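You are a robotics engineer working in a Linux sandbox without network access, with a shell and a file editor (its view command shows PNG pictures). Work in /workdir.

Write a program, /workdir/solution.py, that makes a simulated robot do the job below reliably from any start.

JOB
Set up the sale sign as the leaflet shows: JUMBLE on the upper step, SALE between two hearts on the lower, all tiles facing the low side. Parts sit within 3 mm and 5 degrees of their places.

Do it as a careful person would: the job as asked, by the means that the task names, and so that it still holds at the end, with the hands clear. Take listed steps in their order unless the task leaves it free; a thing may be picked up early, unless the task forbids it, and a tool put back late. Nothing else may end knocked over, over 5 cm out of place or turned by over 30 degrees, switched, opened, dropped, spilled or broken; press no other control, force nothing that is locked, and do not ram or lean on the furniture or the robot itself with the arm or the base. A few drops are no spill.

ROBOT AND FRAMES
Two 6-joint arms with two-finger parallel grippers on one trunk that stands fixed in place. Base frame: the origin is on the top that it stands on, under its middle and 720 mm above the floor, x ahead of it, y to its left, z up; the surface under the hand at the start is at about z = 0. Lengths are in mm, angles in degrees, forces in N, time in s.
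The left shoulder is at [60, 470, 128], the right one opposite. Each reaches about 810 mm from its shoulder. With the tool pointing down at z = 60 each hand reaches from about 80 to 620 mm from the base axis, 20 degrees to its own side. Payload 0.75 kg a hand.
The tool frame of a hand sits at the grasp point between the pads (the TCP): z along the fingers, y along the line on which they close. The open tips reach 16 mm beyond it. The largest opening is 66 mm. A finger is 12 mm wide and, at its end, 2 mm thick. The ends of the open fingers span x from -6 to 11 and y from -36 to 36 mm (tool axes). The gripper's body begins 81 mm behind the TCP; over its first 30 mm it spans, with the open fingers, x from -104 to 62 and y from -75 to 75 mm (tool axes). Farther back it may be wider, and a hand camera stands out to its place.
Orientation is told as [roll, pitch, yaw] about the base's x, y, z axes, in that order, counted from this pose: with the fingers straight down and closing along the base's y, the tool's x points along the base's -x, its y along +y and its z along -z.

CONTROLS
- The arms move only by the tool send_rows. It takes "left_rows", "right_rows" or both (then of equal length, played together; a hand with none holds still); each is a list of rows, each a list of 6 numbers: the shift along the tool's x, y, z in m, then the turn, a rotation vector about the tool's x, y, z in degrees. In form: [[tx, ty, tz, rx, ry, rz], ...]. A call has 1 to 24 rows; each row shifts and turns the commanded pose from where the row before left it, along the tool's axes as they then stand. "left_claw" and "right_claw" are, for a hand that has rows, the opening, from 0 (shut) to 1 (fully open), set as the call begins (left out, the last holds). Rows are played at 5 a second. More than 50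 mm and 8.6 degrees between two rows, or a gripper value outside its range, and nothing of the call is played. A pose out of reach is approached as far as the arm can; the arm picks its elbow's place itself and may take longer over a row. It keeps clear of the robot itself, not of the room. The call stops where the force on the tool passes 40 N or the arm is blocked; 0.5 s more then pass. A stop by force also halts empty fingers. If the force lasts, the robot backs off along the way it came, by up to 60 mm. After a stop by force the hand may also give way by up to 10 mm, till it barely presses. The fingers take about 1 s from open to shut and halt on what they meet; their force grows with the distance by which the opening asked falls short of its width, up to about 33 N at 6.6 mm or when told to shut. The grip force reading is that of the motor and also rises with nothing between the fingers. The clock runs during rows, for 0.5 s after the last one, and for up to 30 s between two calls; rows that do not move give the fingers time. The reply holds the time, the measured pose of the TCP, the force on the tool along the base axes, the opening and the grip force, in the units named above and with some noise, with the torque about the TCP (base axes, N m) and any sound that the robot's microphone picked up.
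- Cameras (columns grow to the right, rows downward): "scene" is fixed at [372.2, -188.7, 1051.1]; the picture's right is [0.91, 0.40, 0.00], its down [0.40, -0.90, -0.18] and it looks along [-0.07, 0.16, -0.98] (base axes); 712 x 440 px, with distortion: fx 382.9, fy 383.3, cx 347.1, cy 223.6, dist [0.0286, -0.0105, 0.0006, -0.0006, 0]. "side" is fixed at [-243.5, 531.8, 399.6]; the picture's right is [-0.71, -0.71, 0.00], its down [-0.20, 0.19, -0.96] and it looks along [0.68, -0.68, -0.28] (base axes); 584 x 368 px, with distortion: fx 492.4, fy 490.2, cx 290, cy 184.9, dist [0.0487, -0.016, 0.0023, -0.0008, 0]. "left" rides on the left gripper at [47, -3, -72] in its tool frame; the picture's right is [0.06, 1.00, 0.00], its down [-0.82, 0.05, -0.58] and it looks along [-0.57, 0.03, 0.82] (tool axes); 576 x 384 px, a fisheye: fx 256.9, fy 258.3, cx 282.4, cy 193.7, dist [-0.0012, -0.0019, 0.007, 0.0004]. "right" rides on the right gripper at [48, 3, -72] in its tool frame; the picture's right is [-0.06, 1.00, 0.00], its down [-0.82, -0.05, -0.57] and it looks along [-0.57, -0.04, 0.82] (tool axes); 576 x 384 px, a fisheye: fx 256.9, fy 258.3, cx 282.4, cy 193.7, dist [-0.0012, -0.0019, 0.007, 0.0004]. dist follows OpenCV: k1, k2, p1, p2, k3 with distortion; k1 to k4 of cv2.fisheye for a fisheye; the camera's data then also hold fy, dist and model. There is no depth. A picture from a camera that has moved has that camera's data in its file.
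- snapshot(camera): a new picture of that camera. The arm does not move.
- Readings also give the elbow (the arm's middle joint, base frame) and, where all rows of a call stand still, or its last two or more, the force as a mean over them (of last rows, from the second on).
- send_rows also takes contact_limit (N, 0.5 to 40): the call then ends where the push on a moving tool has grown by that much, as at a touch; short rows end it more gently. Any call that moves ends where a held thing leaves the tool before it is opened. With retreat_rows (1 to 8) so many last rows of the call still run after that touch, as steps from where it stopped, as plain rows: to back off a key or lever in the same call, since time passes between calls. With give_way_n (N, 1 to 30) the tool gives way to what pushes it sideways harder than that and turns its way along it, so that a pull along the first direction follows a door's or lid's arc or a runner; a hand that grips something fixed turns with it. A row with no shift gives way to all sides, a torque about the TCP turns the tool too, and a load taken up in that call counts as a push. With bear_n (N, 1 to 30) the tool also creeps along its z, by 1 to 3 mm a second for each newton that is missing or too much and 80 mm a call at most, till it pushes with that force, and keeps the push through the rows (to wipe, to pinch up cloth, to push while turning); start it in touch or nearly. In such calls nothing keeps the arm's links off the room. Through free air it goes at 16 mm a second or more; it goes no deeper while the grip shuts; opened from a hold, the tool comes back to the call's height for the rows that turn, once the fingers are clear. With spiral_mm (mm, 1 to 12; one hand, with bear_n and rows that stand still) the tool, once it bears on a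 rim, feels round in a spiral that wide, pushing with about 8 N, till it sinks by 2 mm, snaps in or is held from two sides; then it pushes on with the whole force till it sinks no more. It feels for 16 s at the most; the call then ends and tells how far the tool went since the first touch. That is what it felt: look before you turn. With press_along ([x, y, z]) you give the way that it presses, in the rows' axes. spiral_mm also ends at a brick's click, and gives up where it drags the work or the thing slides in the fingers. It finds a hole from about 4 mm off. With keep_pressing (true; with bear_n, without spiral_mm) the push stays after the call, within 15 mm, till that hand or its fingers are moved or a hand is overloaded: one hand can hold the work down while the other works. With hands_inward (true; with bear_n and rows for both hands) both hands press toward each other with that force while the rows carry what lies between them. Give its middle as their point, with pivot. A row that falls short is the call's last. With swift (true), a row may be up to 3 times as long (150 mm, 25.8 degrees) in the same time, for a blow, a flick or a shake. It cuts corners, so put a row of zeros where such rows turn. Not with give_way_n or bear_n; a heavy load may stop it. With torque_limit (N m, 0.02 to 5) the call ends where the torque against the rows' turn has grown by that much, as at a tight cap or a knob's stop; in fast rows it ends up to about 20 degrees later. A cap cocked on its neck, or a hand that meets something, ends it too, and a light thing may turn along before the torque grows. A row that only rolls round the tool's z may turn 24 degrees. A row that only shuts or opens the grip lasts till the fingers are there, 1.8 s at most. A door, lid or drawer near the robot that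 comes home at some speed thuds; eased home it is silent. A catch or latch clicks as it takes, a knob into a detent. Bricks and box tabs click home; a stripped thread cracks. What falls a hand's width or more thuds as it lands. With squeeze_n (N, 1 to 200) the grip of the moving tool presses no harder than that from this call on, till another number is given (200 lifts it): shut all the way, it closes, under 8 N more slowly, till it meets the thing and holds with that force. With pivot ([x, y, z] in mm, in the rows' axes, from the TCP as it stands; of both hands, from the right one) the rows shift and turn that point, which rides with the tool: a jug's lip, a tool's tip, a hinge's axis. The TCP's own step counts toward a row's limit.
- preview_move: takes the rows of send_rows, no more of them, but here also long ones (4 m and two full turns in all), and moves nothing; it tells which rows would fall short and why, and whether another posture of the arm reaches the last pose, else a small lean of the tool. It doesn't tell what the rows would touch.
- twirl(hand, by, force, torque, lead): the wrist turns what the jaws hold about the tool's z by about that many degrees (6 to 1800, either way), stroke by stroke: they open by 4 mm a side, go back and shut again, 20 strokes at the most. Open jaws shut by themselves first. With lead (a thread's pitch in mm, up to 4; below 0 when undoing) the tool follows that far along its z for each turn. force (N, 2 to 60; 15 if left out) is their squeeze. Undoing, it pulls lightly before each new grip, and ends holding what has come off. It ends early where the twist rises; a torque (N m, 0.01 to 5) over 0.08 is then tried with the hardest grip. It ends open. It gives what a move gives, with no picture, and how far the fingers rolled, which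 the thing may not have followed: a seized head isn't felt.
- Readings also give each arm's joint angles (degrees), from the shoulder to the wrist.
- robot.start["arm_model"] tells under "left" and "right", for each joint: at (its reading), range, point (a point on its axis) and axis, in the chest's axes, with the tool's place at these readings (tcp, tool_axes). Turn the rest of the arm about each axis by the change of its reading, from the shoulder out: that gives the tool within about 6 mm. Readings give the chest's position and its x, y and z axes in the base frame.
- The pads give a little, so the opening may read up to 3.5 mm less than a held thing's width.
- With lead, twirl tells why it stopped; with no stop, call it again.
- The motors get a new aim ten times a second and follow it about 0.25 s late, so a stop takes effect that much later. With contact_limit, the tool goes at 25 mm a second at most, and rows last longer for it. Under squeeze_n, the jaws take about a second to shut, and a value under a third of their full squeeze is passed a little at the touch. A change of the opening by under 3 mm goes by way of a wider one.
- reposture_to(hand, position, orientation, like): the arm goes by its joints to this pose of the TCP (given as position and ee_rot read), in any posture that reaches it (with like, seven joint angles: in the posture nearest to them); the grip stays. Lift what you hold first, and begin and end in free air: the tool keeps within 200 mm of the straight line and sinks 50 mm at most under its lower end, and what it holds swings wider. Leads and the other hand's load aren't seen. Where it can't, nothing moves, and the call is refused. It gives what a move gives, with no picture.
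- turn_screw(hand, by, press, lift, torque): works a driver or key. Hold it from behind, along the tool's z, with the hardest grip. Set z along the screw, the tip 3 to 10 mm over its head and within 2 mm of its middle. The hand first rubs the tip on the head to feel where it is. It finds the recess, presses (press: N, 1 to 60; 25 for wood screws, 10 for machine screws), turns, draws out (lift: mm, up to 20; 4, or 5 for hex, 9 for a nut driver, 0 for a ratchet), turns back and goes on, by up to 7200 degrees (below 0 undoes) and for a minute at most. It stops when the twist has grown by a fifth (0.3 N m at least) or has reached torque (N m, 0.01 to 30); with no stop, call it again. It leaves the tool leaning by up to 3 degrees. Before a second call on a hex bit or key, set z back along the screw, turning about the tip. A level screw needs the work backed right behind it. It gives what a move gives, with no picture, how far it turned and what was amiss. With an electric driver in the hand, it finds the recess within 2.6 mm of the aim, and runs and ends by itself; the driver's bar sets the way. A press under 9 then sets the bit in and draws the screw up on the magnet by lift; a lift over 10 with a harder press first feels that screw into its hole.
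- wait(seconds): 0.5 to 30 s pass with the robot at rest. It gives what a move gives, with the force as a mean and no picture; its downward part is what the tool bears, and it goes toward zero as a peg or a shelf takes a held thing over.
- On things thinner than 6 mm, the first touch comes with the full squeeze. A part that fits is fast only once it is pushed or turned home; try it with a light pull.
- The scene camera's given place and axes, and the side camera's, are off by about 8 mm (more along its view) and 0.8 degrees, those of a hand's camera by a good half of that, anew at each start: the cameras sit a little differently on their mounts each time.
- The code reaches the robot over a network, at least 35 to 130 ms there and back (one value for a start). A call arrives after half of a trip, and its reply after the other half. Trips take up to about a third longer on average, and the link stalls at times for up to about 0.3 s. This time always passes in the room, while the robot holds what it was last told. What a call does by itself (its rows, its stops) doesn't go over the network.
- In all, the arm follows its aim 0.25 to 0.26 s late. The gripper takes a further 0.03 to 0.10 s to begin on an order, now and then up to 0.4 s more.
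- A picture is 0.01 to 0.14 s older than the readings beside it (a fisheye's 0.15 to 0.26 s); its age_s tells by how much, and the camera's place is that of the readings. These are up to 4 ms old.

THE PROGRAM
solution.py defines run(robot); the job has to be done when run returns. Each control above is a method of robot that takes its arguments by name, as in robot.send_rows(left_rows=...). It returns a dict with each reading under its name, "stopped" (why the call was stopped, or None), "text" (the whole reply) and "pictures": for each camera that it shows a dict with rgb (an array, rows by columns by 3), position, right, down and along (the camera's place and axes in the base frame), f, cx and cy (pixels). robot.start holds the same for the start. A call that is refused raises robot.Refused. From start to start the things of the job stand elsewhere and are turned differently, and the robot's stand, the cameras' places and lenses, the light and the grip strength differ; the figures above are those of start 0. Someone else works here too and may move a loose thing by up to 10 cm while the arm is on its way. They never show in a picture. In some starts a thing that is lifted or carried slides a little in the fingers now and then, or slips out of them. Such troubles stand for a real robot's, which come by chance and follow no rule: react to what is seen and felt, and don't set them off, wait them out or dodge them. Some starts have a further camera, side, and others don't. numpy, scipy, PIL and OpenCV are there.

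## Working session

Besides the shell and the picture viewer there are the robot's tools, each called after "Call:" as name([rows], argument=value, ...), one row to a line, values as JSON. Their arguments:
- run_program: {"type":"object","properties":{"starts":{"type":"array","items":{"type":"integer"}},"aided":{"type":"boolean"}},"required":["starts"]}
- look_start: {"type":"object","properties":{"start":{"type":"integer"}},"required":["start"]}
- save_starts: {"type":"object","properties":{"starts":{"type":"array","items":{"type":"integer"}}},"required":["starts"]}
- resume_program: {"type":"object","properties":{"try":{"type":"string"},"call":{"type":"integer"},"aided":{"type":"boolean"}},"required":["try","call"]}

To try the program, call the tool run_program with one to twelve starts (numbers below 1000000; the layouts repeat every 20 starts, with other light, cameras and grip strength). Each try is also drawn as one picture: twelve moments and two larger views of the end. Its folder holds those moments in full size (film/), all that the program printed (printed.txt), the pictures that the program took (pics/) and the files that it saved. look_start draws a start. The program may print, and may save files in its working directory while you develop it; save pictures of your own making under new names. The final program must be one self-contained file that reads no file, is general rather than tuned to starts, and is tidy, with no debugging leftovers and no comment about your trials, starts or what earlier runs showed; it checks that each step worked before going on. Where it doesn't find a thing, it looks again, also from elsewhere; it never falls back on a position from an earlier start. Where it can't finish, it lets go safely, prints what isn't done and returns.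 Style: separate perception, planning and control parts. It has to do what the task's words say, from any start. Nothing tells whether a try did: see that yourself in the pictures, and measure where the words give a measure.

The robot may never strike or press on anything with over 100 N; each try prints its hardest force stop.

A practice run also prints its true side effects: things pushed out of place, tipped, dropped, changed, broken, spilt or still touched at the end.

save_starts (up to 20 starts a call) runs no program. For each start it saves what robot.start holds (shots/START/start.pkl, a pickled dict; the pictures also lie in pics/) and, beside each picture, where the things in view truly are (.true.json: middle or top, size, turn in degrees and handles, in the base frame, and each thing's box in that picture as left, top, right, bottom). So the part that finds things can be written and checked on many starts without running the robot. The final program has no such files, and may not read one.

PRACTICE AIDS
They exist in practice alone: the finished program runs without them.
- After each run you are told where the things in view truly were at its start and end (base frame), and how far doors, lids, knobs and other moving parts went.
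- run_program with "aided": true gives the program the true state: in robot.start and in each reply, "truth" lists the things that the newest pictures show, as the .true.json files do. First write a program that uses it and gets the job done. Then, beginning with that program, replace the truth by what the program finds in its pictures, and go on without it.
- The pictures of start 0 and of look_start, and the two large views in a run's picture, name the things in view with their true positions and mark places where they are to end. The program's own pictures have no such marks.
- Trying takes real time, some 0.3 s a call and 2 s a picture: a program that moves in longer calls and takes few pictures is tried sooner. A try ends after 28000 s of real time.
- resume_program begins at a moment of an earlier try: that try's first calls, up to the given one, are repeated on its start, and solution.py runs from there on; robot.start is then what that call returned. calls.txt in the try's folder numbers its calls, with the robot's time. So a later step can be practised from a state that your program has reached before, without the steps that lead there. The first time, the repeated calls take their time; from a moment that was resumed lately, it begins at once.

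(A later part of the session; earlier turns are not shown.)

View /workdir/m1.png

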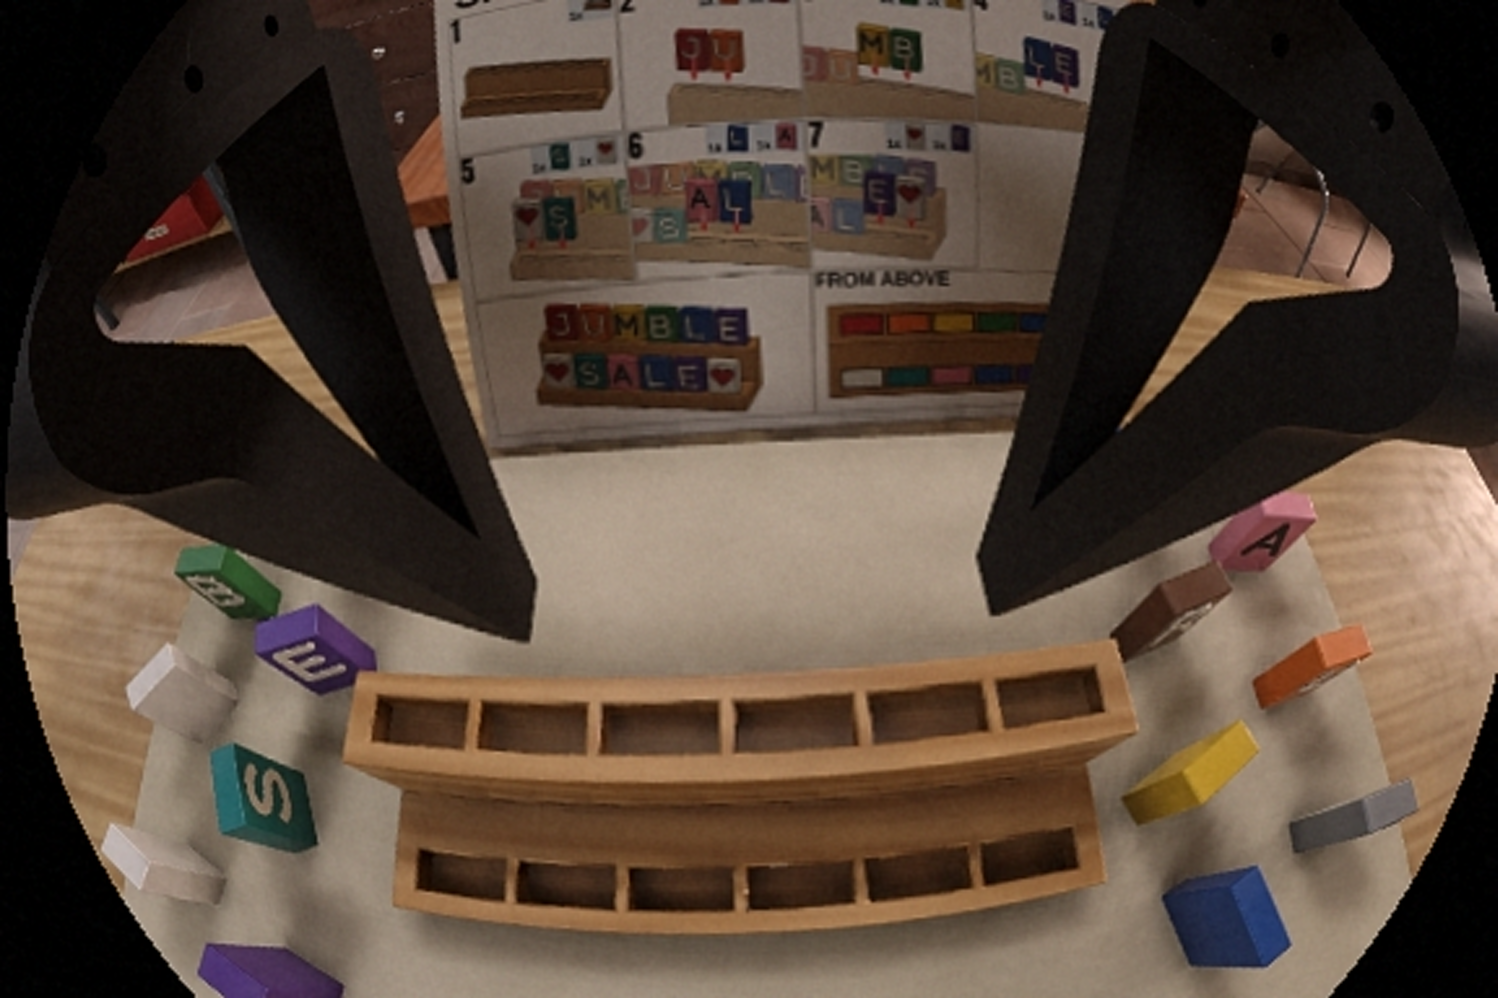

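View /workdir/m2.png

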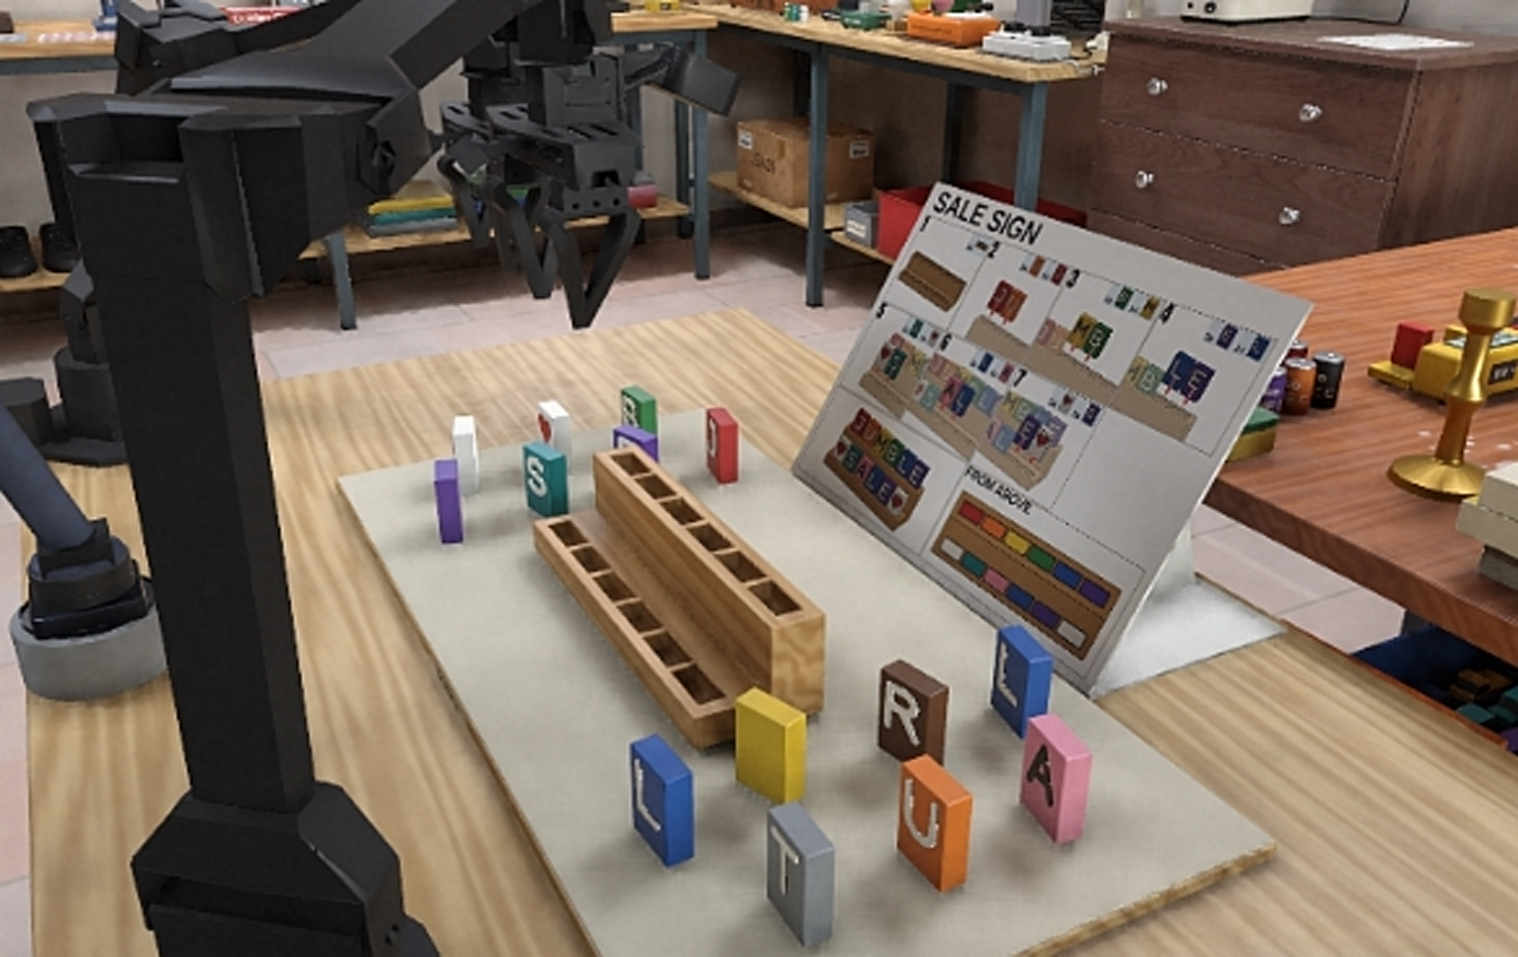

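Call:
look_start(start=5)

```text
t: 0.0
left_position: [314.4, 164.0, 296.4]
left_ee_rot: [0.6, 0.5, -0.1]
left_contact_force: [0.6, 0.1, 0.0]
left_wrist_torque: [-0.02, -0.03, -0.04]
left_width: 66.0
left_grasp_force: 0.1
left_joint angles: [50.2, 10.3, 0.0, 63.5, 0.1, 107.0, 50.1]
left_elbow: [132.0, 383.8, 413.1]
right_position: [338.5, -105.3, 248.6]
right_ee_rot: [-0.5, 0.4, 0.2]
right_contact_force: [-0.3, 0.0, -0.1]
right_wrist_torque: [0.02, -0.07, -0.01]
right_width: 66.0
right_grasp_force: 0.1
right_joint angles: [52.6, 22.2, 0.0, 55.3, 0.1, 103.2, 52.4]
right_elbow: [161.9, -336.0, 382.8]
chest position: [0.0, 0.1, 128.1]
chest axes: [[1.0, -0.0004, 0.0], [0.0004, 1.0, 0.0], [0.0, 0.0, 1.0]]
pictures: runs/002_start5/pics/000_scene.png, runs/002_start5/pics/000_right.png, runs/002_start5/pics/000_left.png, runs/002_start5/pics/000_side.png
```

```bash
cd /workdir; ls runs/002_start5/pics runs; python3 -c "
import cv2,numpy as np
a=cv2.imread('runs/002_start5/pics/000_side.png')
cv2.imwrite('m1.png',cv2.resize(a,None,fx=2.6,fy=2.6,interpolation=cv2.INTER_CUBIC))
ims=[cv2.imread(f'/workdir/shots/{s}/pics/000_side.png') for s in [1,3,4,6,7,8,9,10,11]]
print([i.shape for i in ims])
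cv2.imwrite('/workdir/m2.png',np.vstack([np.hstack(ims[i*3:i*3+3]) for i in range(3)]))
"
```

```text
runs:
002_start5

runs/002_start5/pics:
000_left.json
000_left.png
000_right.json
000_right.png
000_scene.json
000_scene.png
000_side.json
000_side.png
[(368, 584, 3), (368, 584, 3), (368, 584, 3), (368, 584, 3), (368, 584, 3), (368, 584, 3), (368, 584, 3), (368, 584, 3), (368, 584, 3)]
```

View /workdir/m1.png

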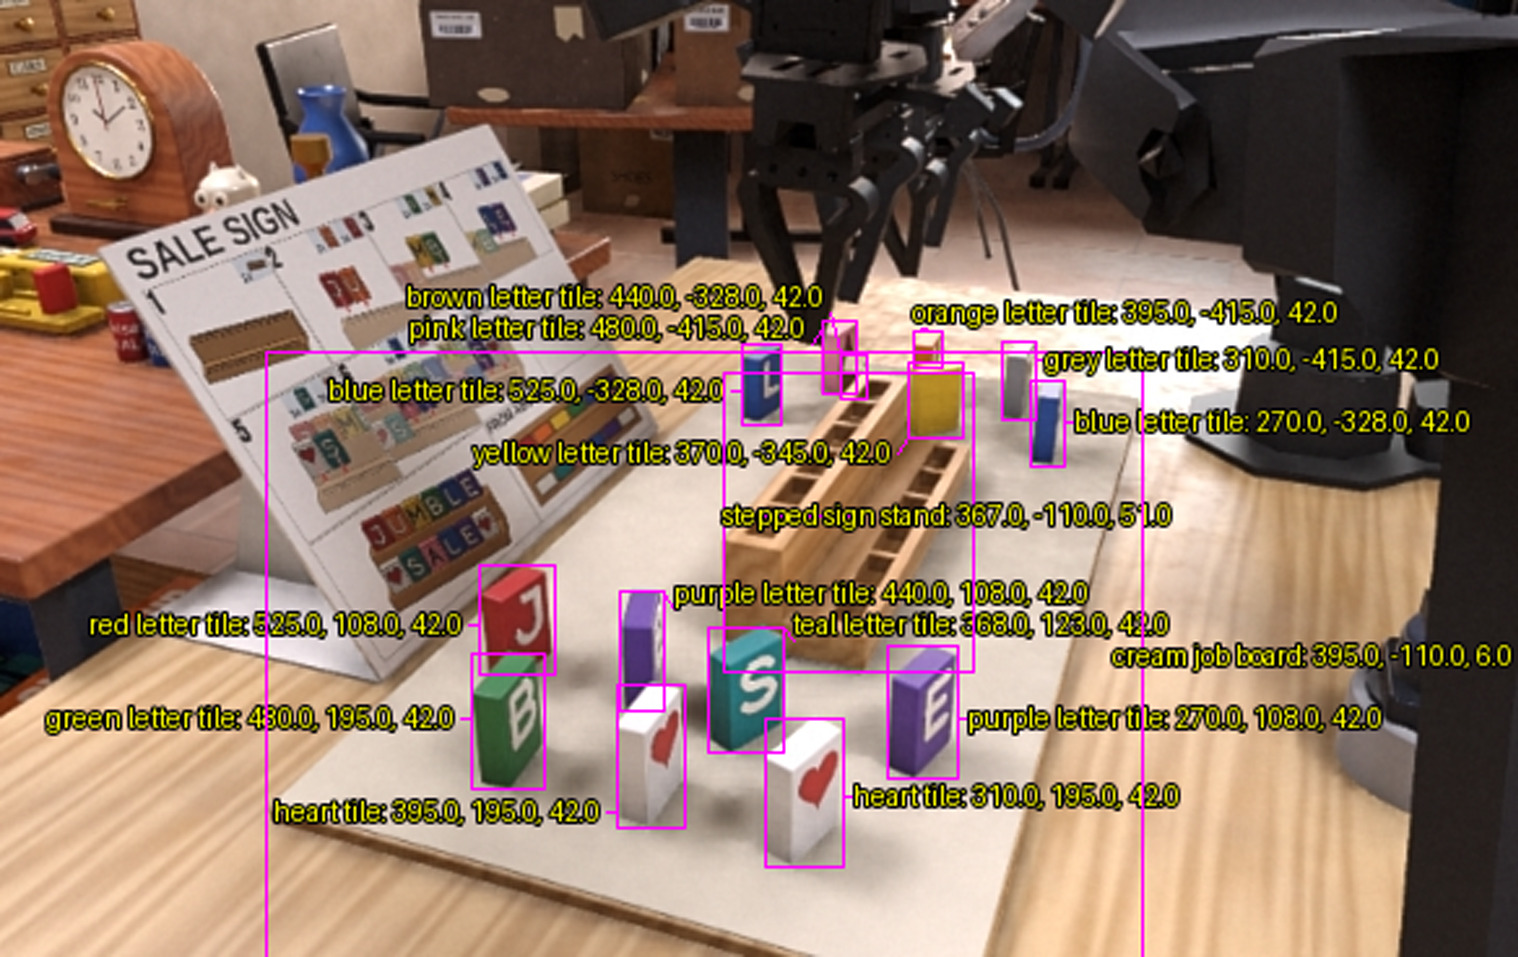

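View /workdir/m2.png

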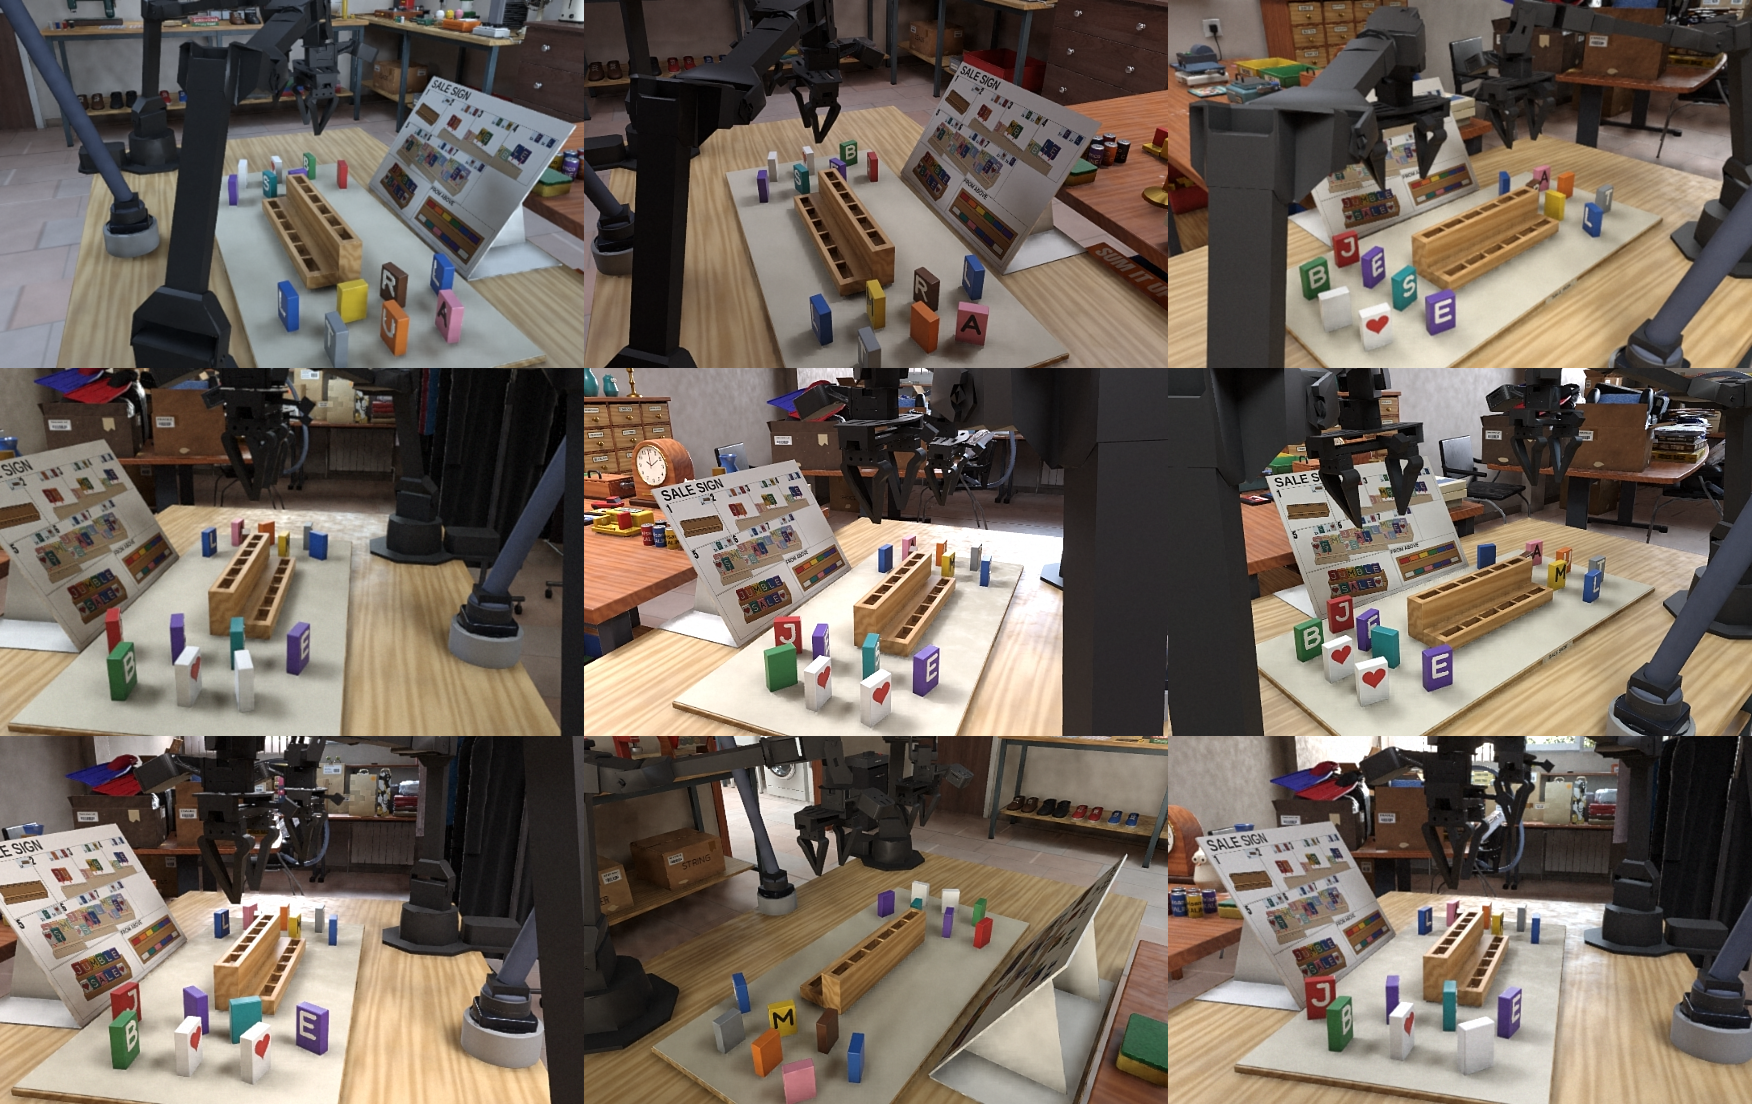

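```bash
mkdir -p /workdir/dev; cd /workdir; cat > solution.py <<'EOF'
import numpy as np, pickle, time, os, sys
from scipy.spatial.transform import Rotation as Rot
R0=np.diag([-1.,1,-1])
def pose(p,rpy):
    T=np.eye(4); T[:3,:3]=Rot.from_euler('xyz',rpy,degrees=True).as_matrix()@R0; T[:3,3]=p; return T
def rows_to(A,B,step=30,ang=7):
    d=np.linalg.norm(B[:3,3]-A[:3,3]); rv=Rot.from_matrix(A[:3,:3].T@B[:3,:3]).as_rotvec(degrees=True)
    n=max(1,int(np.ceil(max(d/step,np.linalg.norm(rv)/ang))))
    out=[]; R=A[:3,:3]
    for i in range(n):
        out.append(list(R.T@(B[:3,3]-A[:3,3])/n/1000)+list(rv/n))
        R=R@Rot.from_rotvec(rv/n,degrees=True).as_matrix()
    return [[float(v) for v in r] for r in out]
LOG=[]
def run(robot):
    print(os.getcwd(), sys.path, os.path.exists('/workdir/dev'))
    s=robot.start
    cmd={h:pose(s[h+'_position'],s[h+'_ee_rot']) for h in ('left','right')}
    def go(h,p,rpy,still=0,**kw):
        B=pose(p,rpy); rows=rows_to(cmd[h],B)+[[0]*6]*still
        while rows:
            t=time.time()
            r=robot.send_rows(**{h+'_rows':rows[:24]},**kw); rows=rows[24:]
        cmd[h]=B
        print(h,p,rpy,'->',r['t'],np.round(np.array(r[h+'_position'])-p,1),np.round(np.array(r[h+'_ee_rot'])-rpy,1),r[h+'_contact_force'],r[h+'_joint angles'],r['stopped'],list(r['pictures']),round(time.time()-t,2))
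        LOG.append(dict(kind='move',hand=h,cmd=B,r=r))
        return r
    def snap(c):
        t=time.time(); r=robot.snapshot(camera=c); LOG.append(dict(kind='snap',cam=c,r=r)); print('snap',c,list(r), round(time.time()-t,2)); return r
    r=go('right',[300,-128,249],[0,0,0]); print(r['text']); print(list(r))
    go('right',[300,-128,249],[0,0,0],still=2)
    go('right',[300,-128,249],[0,0,0],still=5)
    for i in range(1,7): go('right',[300+i,-128,249],[0,0,0])
    for i in range(5,-3,-1): go('right',[300+i,-128,249],[0,0,0])
    for i in range(1,7): go('right',[298,-128+i,249],[0,0,0])
    for i in range(5,-3,-1): go('right',[298,-128+i,249],[0,0,0])
    for i in range(1,7): go('right',[298,-130,249+i],[0,0,0])
    for i in range(5,-3,-1): go('right',[298,-130,249+i],[0,0,0])
    r=snap('right'); print(r['text'])
    go('left',[300,250,249],[0,0,0],still=2); snap('left')
    go('right',[340,-130,180],[0,0,90],still=2); snap('right')
    go('right',[340,-130,180],[0,0,90],still=5,right_claw=0.3); snap('right')
    go('right',[340,-130,180],[0,0,90],still=5,right_claw=0.0); snap('right')
    go('right',[290,-180,140],[0,0,90],still=2,right_claw=0.3); snap('right'); snap('side')
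    go('right',[340,-130,200],[0,0,0],still=2,right_claw=1); snap('right')
    go('right',[340,-130,200],[0,0,-90],still=2); snap('right'); snap('side')
    go('right',[300,-370,230],[0,0,0],still=2); snap('right'); snap('scene')
    print(robot.preview_move(right_rows=[[-0.4,0,0,0,0,0]]))
    pickle.dump(LOG,open('log.pkl','wb'))
EOF
```

```text
(no output)
```

Call:
run_program(starts=[0], aided=true)

```text
start 0: the program ran to its end; ended at 60 s after 66 calls; force stops 0; side effects: none; picture: runs/003_start0/film.png
truly, at the start (base frame, mm): red letter tile middle [475.0, 108.0, 42.0], turned -99.0 degrees; orange letter tile middle [345.0, -415.0, 42.0], turned -88.0 degrees; yellow letter tile middle [308.0, -314.0, 42.0], turned -68.0 degrees; green letter tile middle [430.0, 195.0, 42.0], turned -86.0 degrees; blue letter tile middle [237.0, -319.0, 42.0], turned 16.0 degrees; purple letter tile middle [220.0, 108.0, 42.0], turned -106.0 degrees; heart tile middle [260.0, 195.0, 42.0], turned -108.0 degrees; teal letter tile middle [308.0, 125.0, 42.0], turned 25.0 degrees; pink letter tile middle [430.0, -415.0, 42.0], turned -99.0 degrees; blue letter tile middle [475.0, -328.0, 42.0], turned -100.0 degrees; purple letter tile middle [390.0, 108.0, 42.0], turned -72.0 degrees; heart tile middle [357.0, 207.0, 42.0], turned 136.0 degrees; stepped sign stand middle [317.0, -110.0, 51.0], turned -90.0 degrees; cream job board middle [345.0, -110.0, 6.0], turned -90.0 degrees; brown letter tile middle [390.0, -328.0, 42.0], turned -78.0 degrees; sale sign leaflet middle [646.0, -161.0, 133.0], turned -89.0 degrees
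truly, at the end (base frame, mm): red letter tile middle [475.0, 108.0, 42.0], turned -99.0 degrees; orange letter tile middle [345.0, -415.0, 42.0], turned -88.0 degrees; yellow letter tile middle [308.0, -314.0, 42.0], turned -68.0 degrees; green letter tile middle [430.0, 195.0, 42.0], turned -86.0 degrees; blue letter tile middle [237.0, -319.0, 42.0], turned 16.0 degrees; purple letter tile middle [220.0, 108.0, 42.0], turned -106.0 degrees; heart tile middle [260.0, 195.0, 42.0], turned -108.0 degrees; teal letter tile middle [308.0, 125.0, 42.0], turned 25.0 degrees; pink letter tile middle [430.0, -415.0, 42.0], turned -99.0 degrees; blue letter tile middle [475.0, -328.0, 42.0], turned -100.0 degrees; purple letter tile middle [390.0, 108.0, 42.0], turned -72.0 degrees; heart tile middle [357.0, 207.0, 42.0], turned 136.0 degrees; grey letter tile middle [260.0, -415.0, 42.0], turned -91.0 degrees; brown letter tile middle [390.0, -328.0, 42.0], turned -78.0 degrees; stepped sign stand middle [317.0, -110.0, 51.0], turned -90.0 degrees; cream job board middle [345.0, -110.0, 6.0], turned -90.0 degrees
st pose from here)', 'right hand would fall short': 'row 1 (row 1: the arm is stretched; short by 126.0 mm and 0.0 degrees; no clear posture reaches the last pose from here)', 'truth': [{'name': 'red letter tile', 'centre': [475.0, 108.0, 42.0], 'size': [42.0, 18.0, 60.0], 'yaw': -99.0, 'tilt': 0, 'foot_top_z': [12.0, 72.0]}, {'name': 'orange letter tile', 'centre': [345.0, -415.0, 42.0], 'size': [42.0, 18.0, 60.0], 'yaw': -88.0, 'tilt': 0, 'foot_top_z': [12.0, 72.0]}, {'name': 'yellow letter tile', 'centre': [308.0, -314.0, 42.0], 'size': [42.0, 18.0, 60.0], 'yaw': -68.0, 'tilt': 0, 'foot_top_z': [12.0, 72.0]}, {'name': 'green letter tile', 'centre': [430.0, 195.0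, 42.0], 'size': [42.0, 18.0, 60.0], 'yaw': -86.0, 'tilt': 0, 'foot_top_z': [12.0, 72.0]}, {'name': 'blue letter tile', 'centre': [237.0, -319.0, 42.0], 'size': [42.0, 18.0, 60.0], 'yaw': 16.0, 'tilt': 0, 'foot_top_z': [12.0, 72.0]}, {'name': 'purple letter tile', 'centre': [220.0, 108.0, 42.0], 'size': [42.0, 18.0, 60.0], 'yaw': -106.0, 'tilt': 0, 'foot_top_z': [12.0, 72.0]}, {'name': 'heart tile', 'centre': [260.0, 195.0, 42.0], 'size': [42.0, 18.0, 60.0], 'yaw': -108.0, 'tilt': 0, 'foot_top_z': [12.0, 72.0]}, {'name': 'teal letter tile', 'centre': [308.0, 125.0, 42.0], 'size': [42.0, 18.0, 60.0], 'yaw': 25.0, 'tilt': 0, 'foot_top_z': [12.0, 72.0]}, {'name': 'pink letter tile', 'centre': [430.0, -415.0, 42.0], 'size': [42.0, 18.0, 60.0], 'yaw': -99.0, 'tilt': 0, 'foot_top_z': [12.0, 72.0]}, {'name': 'blue letter tile', 'centre': [475.0, -328.0, 42.0], 'size': [42.0, 18.0, 60.0], 'yaw': -100.0, 'tilt': 0, 'foot_top_z': [12.0, 72.0]}, {'name': 'purple letter tile', 'centre': [390.0, 108.0, 42.0], 'size': [42.0, 18.0, 60.0], 'yaw': -72.0, 'tilt': 0, 'foot_top_z': [12.0, 72.0]}, {'name': 'heart tile', 'centre': [357.0, 207.0, 42.0], 'size': [42.0, 18.0, 60.0], 'yaw': 136.0, 'tilt': 0, 'foot_top_z': [12.0, 72.0]}, {'name': 'grey letter tile', 'centre': [260.0, -415.0, 42.0], 'size': [42.0, 18.0, 60.0], 'yaw': -91.0, 'tilt': 0, 'foot_top_z': [12.0, 72.0]}, {'name': 'brown letter tile', 'centre': [390.0, -328.0, 42.0], 'size': [42.0, 18.0, 60.0], 'yaw': -78.0, 'tilt': 0, 'foot_top_z': [12.0, 72.0]}, {'name': 'stepped sign stand', 'centre': [317.0, -110.0, 51.0], 'size': [308.0, 95.0, 78.0], 'yaw': -90.0, 'tilt': 0, 'foot_top_z': [12.0, 90.0]}, {'name': 'cream job board', 'centre': [345.0, -110.0, 6.0], 'size': [760.0, 380.0, 12.0], 'yaw': -90.0, 'tilt': 0, 'foot_top_z': [0.0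, 12.0]}], 'pictures': {}}
```

```bash
cd /workdir; ls runs/003_start0 runs/003_start0/pics | head -60; cut -c1-260 runs/003_start0/printed.txt
```

```text
runs/003_start0:
calls.txt
film
film.png
log.pkl
pics
printed.txt
solution.py

runs/003_start0/pics:
000_left.json
000_left.png
000_right.json
000_right.png
000_scene.json
000_scene.png
000_side.json
000_side.png
052_right.json
052_right.png
055_left.json
055_left.png
057_right.json
057_right.png
060_right.json
060_right.png
062_right.json
062_right.png
064_right.json
064_right.png
065_side.json
065_side.png
068_right.json
068_right.png
070_right.json
070_right.png
071_side.json
071_side.png
074_right.json
074_right.png
075_scene.json
075_scene.png
right [300, -128, 249] [0, 0, 0] -> 1.0 [ 2.8  1.1 -7.3] [-1.1  0.6 -0.2] [10.4, 13.3, 7.9] [54.8, 13.3, 0.0, 70.1, -0.1, 97.9, 54.9] None [] 0.89
t: 1.0
left_position: [331.2, 127.8, 249.1]
left_ee_rot: [0.5, 0.3, -0.1]
left_contact_force: [-5.0, 6.5, -6.5]
left_wrist_torque: [-0.36, -0.2, 0.0]
left_width: 66.1
left_grasp_force: 0.1
left_joint angles: [51.6, 16.6, 0.0, 63.6, 0.0, 100.3, 51.5]
left_elbow: [149.0, 357.9, 398.3]
right_position: [302.8, -126.9, 241.7]
right_ee_rot: [-1.1, 0.6, -0.2]
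right_contact_force: [10.4, 13.3, 7.9]
right_wrist_torque: [-0.33, 0.16, 0.03]
right_width: 66.1
right_grasp_force: 0.1
right_joint angles: [54.8, 13.3, 0.0, 70.1, -0.1, 97.9, 54.9]
right_elbow: [133.2, -366.0, 406.1]
right joints allow a turn about the tool's z of: [120.0, -230.0]
chest position: [0.1, 0.1, 128.2]
chest axes: [[1.0, 0.0, 0.0], [0.0, 1.0, 0.0], [0.0, 0.0, 1.0]]
['stopped', 'text', 't', 'left_position', 'left_ee_rot', 'left_contact_force', 'left_wrist_torque', 'left_width', 'left_grasp_force', 'left_joint angles', 'left_elbow', 'right_position', 'right_ee_rot', 'right_contact_force', 'right_wrist_torque', 'right_width
right [300, -128, 249] [0, 0, 0] -> 2.2 [ 2.2  1.2 -7.8] [-1.1  0.6 -0.2] [10.5, 13.9, 6.5] [54.8, 13.2, 0.0, 70.3, -0.1, 97.8, 55.0] None [] 0.89
right [300, -128, 249] [0, 0, 0] -> 4.0 [ 2.   1.1 -7.8] [-1.1  0.6 -0.2] [8.8, 11.7, 5.4] [54.9, 13.1, 0.0, 70.3, -0.1, 97.8, 55.0] None [] 1.1
right [301, -128, 249] [0, 0, 0] -> 4.7 [ 0.9  1.1 -7.7] [-1.1  0.6 -0.2] [3.8, 4.8, 0.1] [54.9, 13.1, 0.0, 70.3, -0.1, 97.8, 55.0] None [] 0.59
right [302, -128, 249] [0, 0, 0] -> 5.5 [-0.1  1.2 -7.5] [-1.   0.6 -0.2] [1.2, 2.2, -1.7] [54.9, 13.1, 0.0, 70.3, -0.1, 97.8, 55.0] None [] 0.62
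right [303, -128, 249] [0, 0, 0] -> 6.3 [-1.1  1.1 -7.1] [-1.   0.6 -0.2] [-2.7, -2.8, -6.0] [54.9, 13.1, 0.0, 70.3, -0.1, 97.8, 55.0] None [] 1.71
right [304, -128, 249] [0, 0, 0] -> 7.1 [-1.   0.6 -7. ] [-1.   0.5 -0.2] [-3.0, -2.0, -4.9] [54.7, 13.1, 0.0, 70.2, -0.1, 97.8, 54.9] None [] 0.7
right [305, -128, 249] [0, 0, 0] -> 7.9 [-1.4  0.6 -6.2] [-0.8  0.4 -0.2] [-4.4, -5.5, -8.6] [54.6, 13.1, 0.0, 70.1, -0.1, 97.8, 54.8] None [] 0.61
right [306, -128, 249] [0, 0, 0] -> 8.7 [-1.4  0.9 -4. ] [-0.5  0.2 -0.2] [-5.4, -6.6, -9.1] [54.6, 13.1, 0.0, 69.7, -0.1, 97.8, 54.7] None [] 0.81
right [305, -128, 249] [0, 0, 0] -> 9.4 [-0.3  0.9 -3.7] [-0.5  0.2 -0.2] [-2.0, -1.6, -4.0] [54.5, 13.0, 0.0, 69.7, -0.1, 97.8, 54.7] None [] 0.84
right [304, -128, 249] [0, 0, 0] -> 10.2 [ 0.7  0.9 -3.6] [-0.5  0.2 -0.2] [1.5, 1.2, -0.9] [54.5, 13.0, 0.0, 69.7, -0.1, 97.8, 54.7] None [] 0.85
right [303, -128, 249] [0, 0, 0] -> 11.0 [ 1.7  0.9 -3.5] [-0.5  0.2 -0.2] [2.0, 2.2, -0.1] [54.5, 13.0, 0.0, 69.7, -0.1, 97.8, 54.7] None [] 0.59
right [302, -128, 249] [0, 0, 0] -> 11.8 [ 2.6  0.9 -3.5] [-0.5  0.2 -0.2] [5.3, 6.3, 3.0] [54.5, 13.0, 0.0, 69.7, -0.1, 97.8, 54.7] None [] 1.25
right [301, -128, 249] [0, 0, 0] -> 12.6 [ 2.5  1.8 -3.6] [-0.5  0.2 -0.2] [7.1, 8.8, 5.9] [54.7, 13.0, 0.0, 69.7, -0.1, 97.8, 54.9] None [] 0.56
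right [300, -128, 249] [0, 0, 0] -> 13.4 [ 2.   1.5 -5.5] [-0.8  0.4 -0.2] [9.7, 12.5, 7.2] [54.9, 13.0, 0.0, 70.1, -0.1, 97.8, 55.0] None [] 0.61
right [299, -128, 249] [0, 0, 0] -> 14.2 [ 2.5  1.6 -5.6] [-0.8  0.4 -0.2] [9.5, 12.6, 6.8] [54.9, 12.9, 0.0, 70.1, -0.1, 97.8, 55.1] None [] 0.62
right [298, -128, 249] [0, 0, 0] -> 14.9 [ 3.   1.7 -5.7] [-0.8  0.4 -0.2] [10.0, 12.5, 6.9] [55.0, 12.9, 0.0, 70.2, -0.1, 97.8, 55.2] None [] 0.64
right [298, -127, 249] [0, 0, 0] -> 15.7 [ 2.5  0.8 -6. ] [-0.8  0.5 -0.2] [10.3, 12.7, 7.8] [55.1, 12.9, 0.0, 70.3, -0.1, 97.8, 55.2] None [] 0.63
right [298, -126, 249] [0, 0, 0] -> 16.5 [ 1.6  0.2 -6.1] [-0.8  0.5 -0.2] [5.8, 6.6, 2.7] [55.2, 12.9, 0.0, 70.3, -0.1, 97.8, 55.3] None [] 0.92
right [298, -125, 249] [0, 0, 0] -> 17.3 [ 1.3 -0.6 -6. ] [-0.8  0.5 -0.2] [2.4, 2.5, -0.1] [55.2, 12.9, 0.0, 70.3, -0.1, 97.8, 55.4] None [] 1.65
right [298, -124, 249] [0, 0, 0] -> 18.1 [ 1.3 -1.5 -5.8] [-0.8  0.4 -0.2] [-1.2, -1.8, -5.0] [55.2, 12.9, 0.0, 70.3, 0.0, 97.8, 55.4] None [] 0.63
right [298, -123, 249] [0, 0, 0] -> 18.9 [ 1.5 -1.8 -4.3] [-0.6  0.3 -0.2] [-3.1, -5.9, -7.3] [55.3, 12.9, 0.0, 70.0, 0.0, 97.8, 55.4] None [] 0.63
right [298, -122, 249] [0, 0, 0] -> 19.6 [ 1.  -1.6 -3.4] [-0.4  0.2 -0.2] [-5.4, -8.4, -8.1] [55.4, 12.9, 0.0, 69.9, 0.0, 97.8, 55.6] None [] 0.86
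right [298, -123, 249] [0, 0, 0] -> 20.4 [ 1.  -0.4 -3. ] [-0.4  0.2 -0.2] [-1.3, -3.1, -3.8] [55.4, 12.8, 0.0, 69.8, 0.0, 97.8, 55.6] None [] 0.7
right [298, -124, 249] [0, 0, 0] -> 21.2 [ 1.   0.7 -2.9] [-0.4  0.1 -0.2] [0.2, -0.5, -2.1] [55.4, 12.8, 0.0, 69.8, 0.0, 97.8, 55.6] None [] 0.81
right [298, -125, 249] [0, 0, 0] -> 22.0 [ 1.   1.7 -2.9] [-0.4  0.1 -0.2] [4.5, 6.8, 2.7] [55.4, 12.8, 0.0, 69.8, 0.0, 97.8, 55.6] None [] 0.77
right [298, -126, 249] [0, 0, 0] -> 22.8 [ 0.9  2.6 -2.9] [-0.4  0.2 -0.2] [4.8, 6.6, 2.7] [55.4, 12.8, 0.0, 69.8, 0.0, 97.8, 55.6] None [] 1.48
right [298, -127, 249] [0, 0, 0] -> 23.6 [ 0.9  3.5 -2.9] [-0.4  0.2 -0.2] [4.0, 6.3, 2.1] [55.4, 12.8, 0.0, 69.8, 0.0, 97.8, 55.6] None [] 0.67
right [298, -128, 249] [0, 0, 0] -> 24.4 [ 0.8  3.3 -4.6] [-0.6  0.3 -0.2] [7.7, 13.5, 6.8] [55.3, 12.8, 0.0, 70.1, 0.0, 97.8, 55.5] None [] 0.68
right [298, -129, 249] [0, 0, 0] -> 25.1 [ 0.9  2.6 -6.6] [-0.9  0.6 -0.2] [8.9, 14.3, 7.7] [55.2, 12.8, 0.0, 70.6, 0.0, 97.8, 55.4] None [] 0.63
right [298, -130, 249] [0, 0, 0] -> 25.9 [ 0.9  2.3 -7.2] [-1.   0.6 -0.2] [10.2, 15.2, 7.8] [55.1, 12.6, 0.0, 71.0, 0.0, 97.7, 55.3] None [] 0.68
right [298, -130, 250] [0, 0, 0] -> 26.7 [ 0.9  2.1 -8.1] [-1.   0.6 -0.2] [5.2, 9.7, 2.8] [55.1, 12.6, 0.0, 71.0, 0.0, 97.7, 55.3] None [] 0.73
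right [298, -130, 251] [0, 0, 0] -> 27.5 [ 0.9  2.1 -8.9] [-1.   0.6 -0.2] [2.5, 5.1, -2.7] [55.1, 12.5, 0.0, 71.0, 0.0, 97.7, 55.3] None [] 0.81
right [298, -130, 252] [0, 0, 0] -> 28.3 [ 0.3  1.8 -9.3] [-1.1  0.6 -0.2] [-1.5, -2.2, -7.2] [55.1, 12.5, 0.0, 71.0, 0.0, 97.8, 55.3] None [] 1.5
right [298, -130, 253] [0, 0, 0] -> 29.1 [  0.3   1.7 -10. ] [-1.   0.6 -0.2] [-1.2, -0.8, -5.7] [55.1, 12.5, 0.0, 70.9, 0.0, 97.8, 55.3] None [] 0.79
right [298, -130, 254] [0, 0, 0] -> 29.9 [ 0.5  1.9 -8.7] [-0.9  0.6 -0.2] [-4.0, -3.4, -8.4] [55.1, 12.5, 0.0, 70.5, 0.0, 98.1, 55.3] None [] 0.79
right [298, -130, 255] [0, 0, 0] -> 30.6 [ 0.5  1.9 -9.3] [-0.9  0.5 -0.2] [0.6, -0.6, -5.8] [55.1, 12.5, 0.0, 70.4, 0.0, 98.2, 55.3] None [] 0.78
right [298, -130, 254] [0, 0, 0] -> 31.4 [ 0.6  1.9 -8.4] [-0.9  0.5 -0.2] [-0.2, -0.5, -5.6] [55.1, 12.5, 0.0, 70.4, 0.0, 98.2, 55.3] None [] 0.73
right [298, -130, 253] [0, 0, 0] -> 32.2 [ 0.6  1.9 -7.1] [-0.8  0.5 -0.2] [1.4, 1.3, -3.7] [55.1, 12.4, 0.0, 70.4, 0.0, 98.2, 55.3] None [] 0.77
right [298, -130, 252] [0, 0, 0] -> 33.0 [ 0.6  1.9 -5.9] [-0.8  0.5 -0.2] [3.2, 4.4, -0.1] [55.1, 12.4, 0.0, 70.4, 0.0, 98.2, 55.3] None [] 1.08
right [298, -130, 251] [0, 0, 0] -> 33.8 [ 0.8  2.1 -5.3] [-0.8  0.4 -0.2] [8.7, 13.5, 8.7] [55.1, 12.4, 0.0, 70.5, 0.0, 98.0, 55.3] None [] 1.72
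right [298, -130, 250] [0, 0, 0] -> 34.6 [ 0.8  2.1 -4.4] [-0.7  0.4 -0.2] [8.4, 13.5, 6.7] [55.1, 12.4, 0.0, 70.5, 0.0, 98.0, 55.3] None [] 0.87
right [298, -130, 249] [0, 0, 0] -> 35.3 [ 0.9  2.2 -4.2] [-0.7  0.4 -0.2] [8.5, 12.5, 7.6] [55.1, 12.4, 0.0, 70.7, 0.0, 97.8, 55.3] None [] 0.78
right [298, -130, 248] [0, 0, 0] -> 36.1 [ 1.1  2.2 -4.3] [-0.7  0.4 -0.2] [8.0, 12.2, 8.0] [55.1, 12.3, 0.0, 71.0, 0.0, 97.6, 55.3] None [] 1.01
right [298, -130, 247] [0, 0, 0] -> 36.9 [ 1.1  2.1 -4.3] [-0.7  0.4 -0.3] [7.9, 12.7, 6.6] [55.1, 12.3, 0.0, 71.2, 0.0, 97.3, 55.3] None [] 1.02
snap right ['stopped', 'text', 'taken', 'truth', 'pictures'] 2.22
taken
left [300, 250, 249] [0, 0, 0] -> 39.0 [ 1.7 -2.5 -5.7] [ 0.2  0.7 -0.1] [8.1, -8.1, 4.6] [42.4, -5.4, 0.0, 93.3, 0.4, 92.8, 42.3] None [] 2.19
snap left ['stopped', 'text', 'taken', 'truth', 'pictures'] 2.78
right [340, -130, 180] [0, 0, 90] -> 42.6 [-1.3  0.3  6.3] [-0.6 -0.8  0.1] [-1.5, -0.5, 2.6] [50.7, 15.4, 0.0, 77.5, 0.1, 86.1, -39.5] None [] 3.92
snap right ['stopped', 'text', 'taken', 'truth', 'pictures'] 3.47
right [340, -130, 180] [0, 0, 90] -> 45.1 [-0.9 -0.1  4.8] [-0.5 -0.6  0.1] [1.1, 1.2, 3.3] [50.6, 15.5, 0.0, 77.6, -0.1, 86.1, -39.5] None [] 2.4
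snap right ['stopped', 'text', 'taken', 'truth', 'pictures'] 3.21
right [340, -130, 180] [0, 0, 90] -> 47.4 [-1.  -0.1  4. ] [-0.4 -0.6  0.2] [0.8, 2.3, 5.3] [50.6, 15.6, 0.0, 77.7, 0.0, 86.0, -39.6] None [] 2.24
snap right ['stopped', 'text', 'taken', 'truth', 'pictures'] 2.25
right [290, -180, 140] [0, 0, 90] -> 49.0 [ 1.5 -0.3 -6.8] [0.6 0.8 0.1] [10.8, 11.4, 2.6] [51.4, 5.4, 0.0, 101.6, -0.1, 74.0, -38.7] None [] 1.74
snap right ['stopped', 'text', 'taken', 'truth', 'pictures'] 2.09
snap side ['stopped', 'text', 'taken', 'truth', 'pictures'] 1.33
right [340, -130, 200] [0, 0, 0] -> 52.8 [-2.5 -1.1  2.3] [ 0.3 -0.3  0.2] [-10.2, -12.2, -8.6] [50.7, 15.4, 0.0, 74.6, 0.0, 89.7, 50.5] None [] 3.44
snap right ['stopped', 'text', 'taken', 'truth', 'pictures'] 2.72
right [340, -130, 200] [0, 0, -90] -> 56.5 [-1.5 -0.6  2.1] [0.2 0.2 0.4] [1.1, 1.7, 3.2] [50.6, 15.6, 0.0, 74.2, 0.0, 89.9, 140.2] None [] 4.53
snap right ['stopped', 'text', 'taken', 'truth', 'pictures'] 2.85
snap side ['stopped', 'text', 'taken', 'truth', 'pictures'] 1.39
right [300, -370, 230] [0, 0, 0] -> 60.2 [ 1.2  0.5 -1.4] [0.4 0.4 0.1] [10.0, 5.1, 3.8] [22.2, -18.3, 0.0, 108.9, 0.5, 89.6, 22.1] None [] 3.53
snap right ['stopped', 'text', 'taken', 'truth', 'pictures'] 2.81
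snap scene ['stopped', 'text', 'taken', 'truth', 'pictures'] 1.4
{'stopped': None, 'text': 'right hand would fall short: row 1 (row 1: the arm is stretched; short by 126.0 mm and 0.0 degrees; no clear posture reaches the last pose from here)', 'right hand would fall short': 'row 1 (row 1: the arm is stretched; short by 126.
```

```bash
cd /workdir; python3 -c "
import cv2,numpy as np
ims=[cv2.imread(f'runs/003_start0/pics/{n}.png') for n in ['052_right','055_left','057_right','060_right','062_right','064_right','068_right','070_right','074_right']]
cv2.imwrite('/workdir/m2.png',np.vstack([np.hstack(ims[i*3:i*3+3]) for i in range(3)]))
ims=[cv2.resize(cv2.imread(f'runs/003_start0/pics/{n}.png')[:,100:500],None,fx=2,fy=2,interpolation=cv2.INTER_CUBIC) for n in ['065_side','071_side']]
cv2.imwrite('/workdir/m1.png',np.hstack(ims))
"
```

```text
(no output)
```

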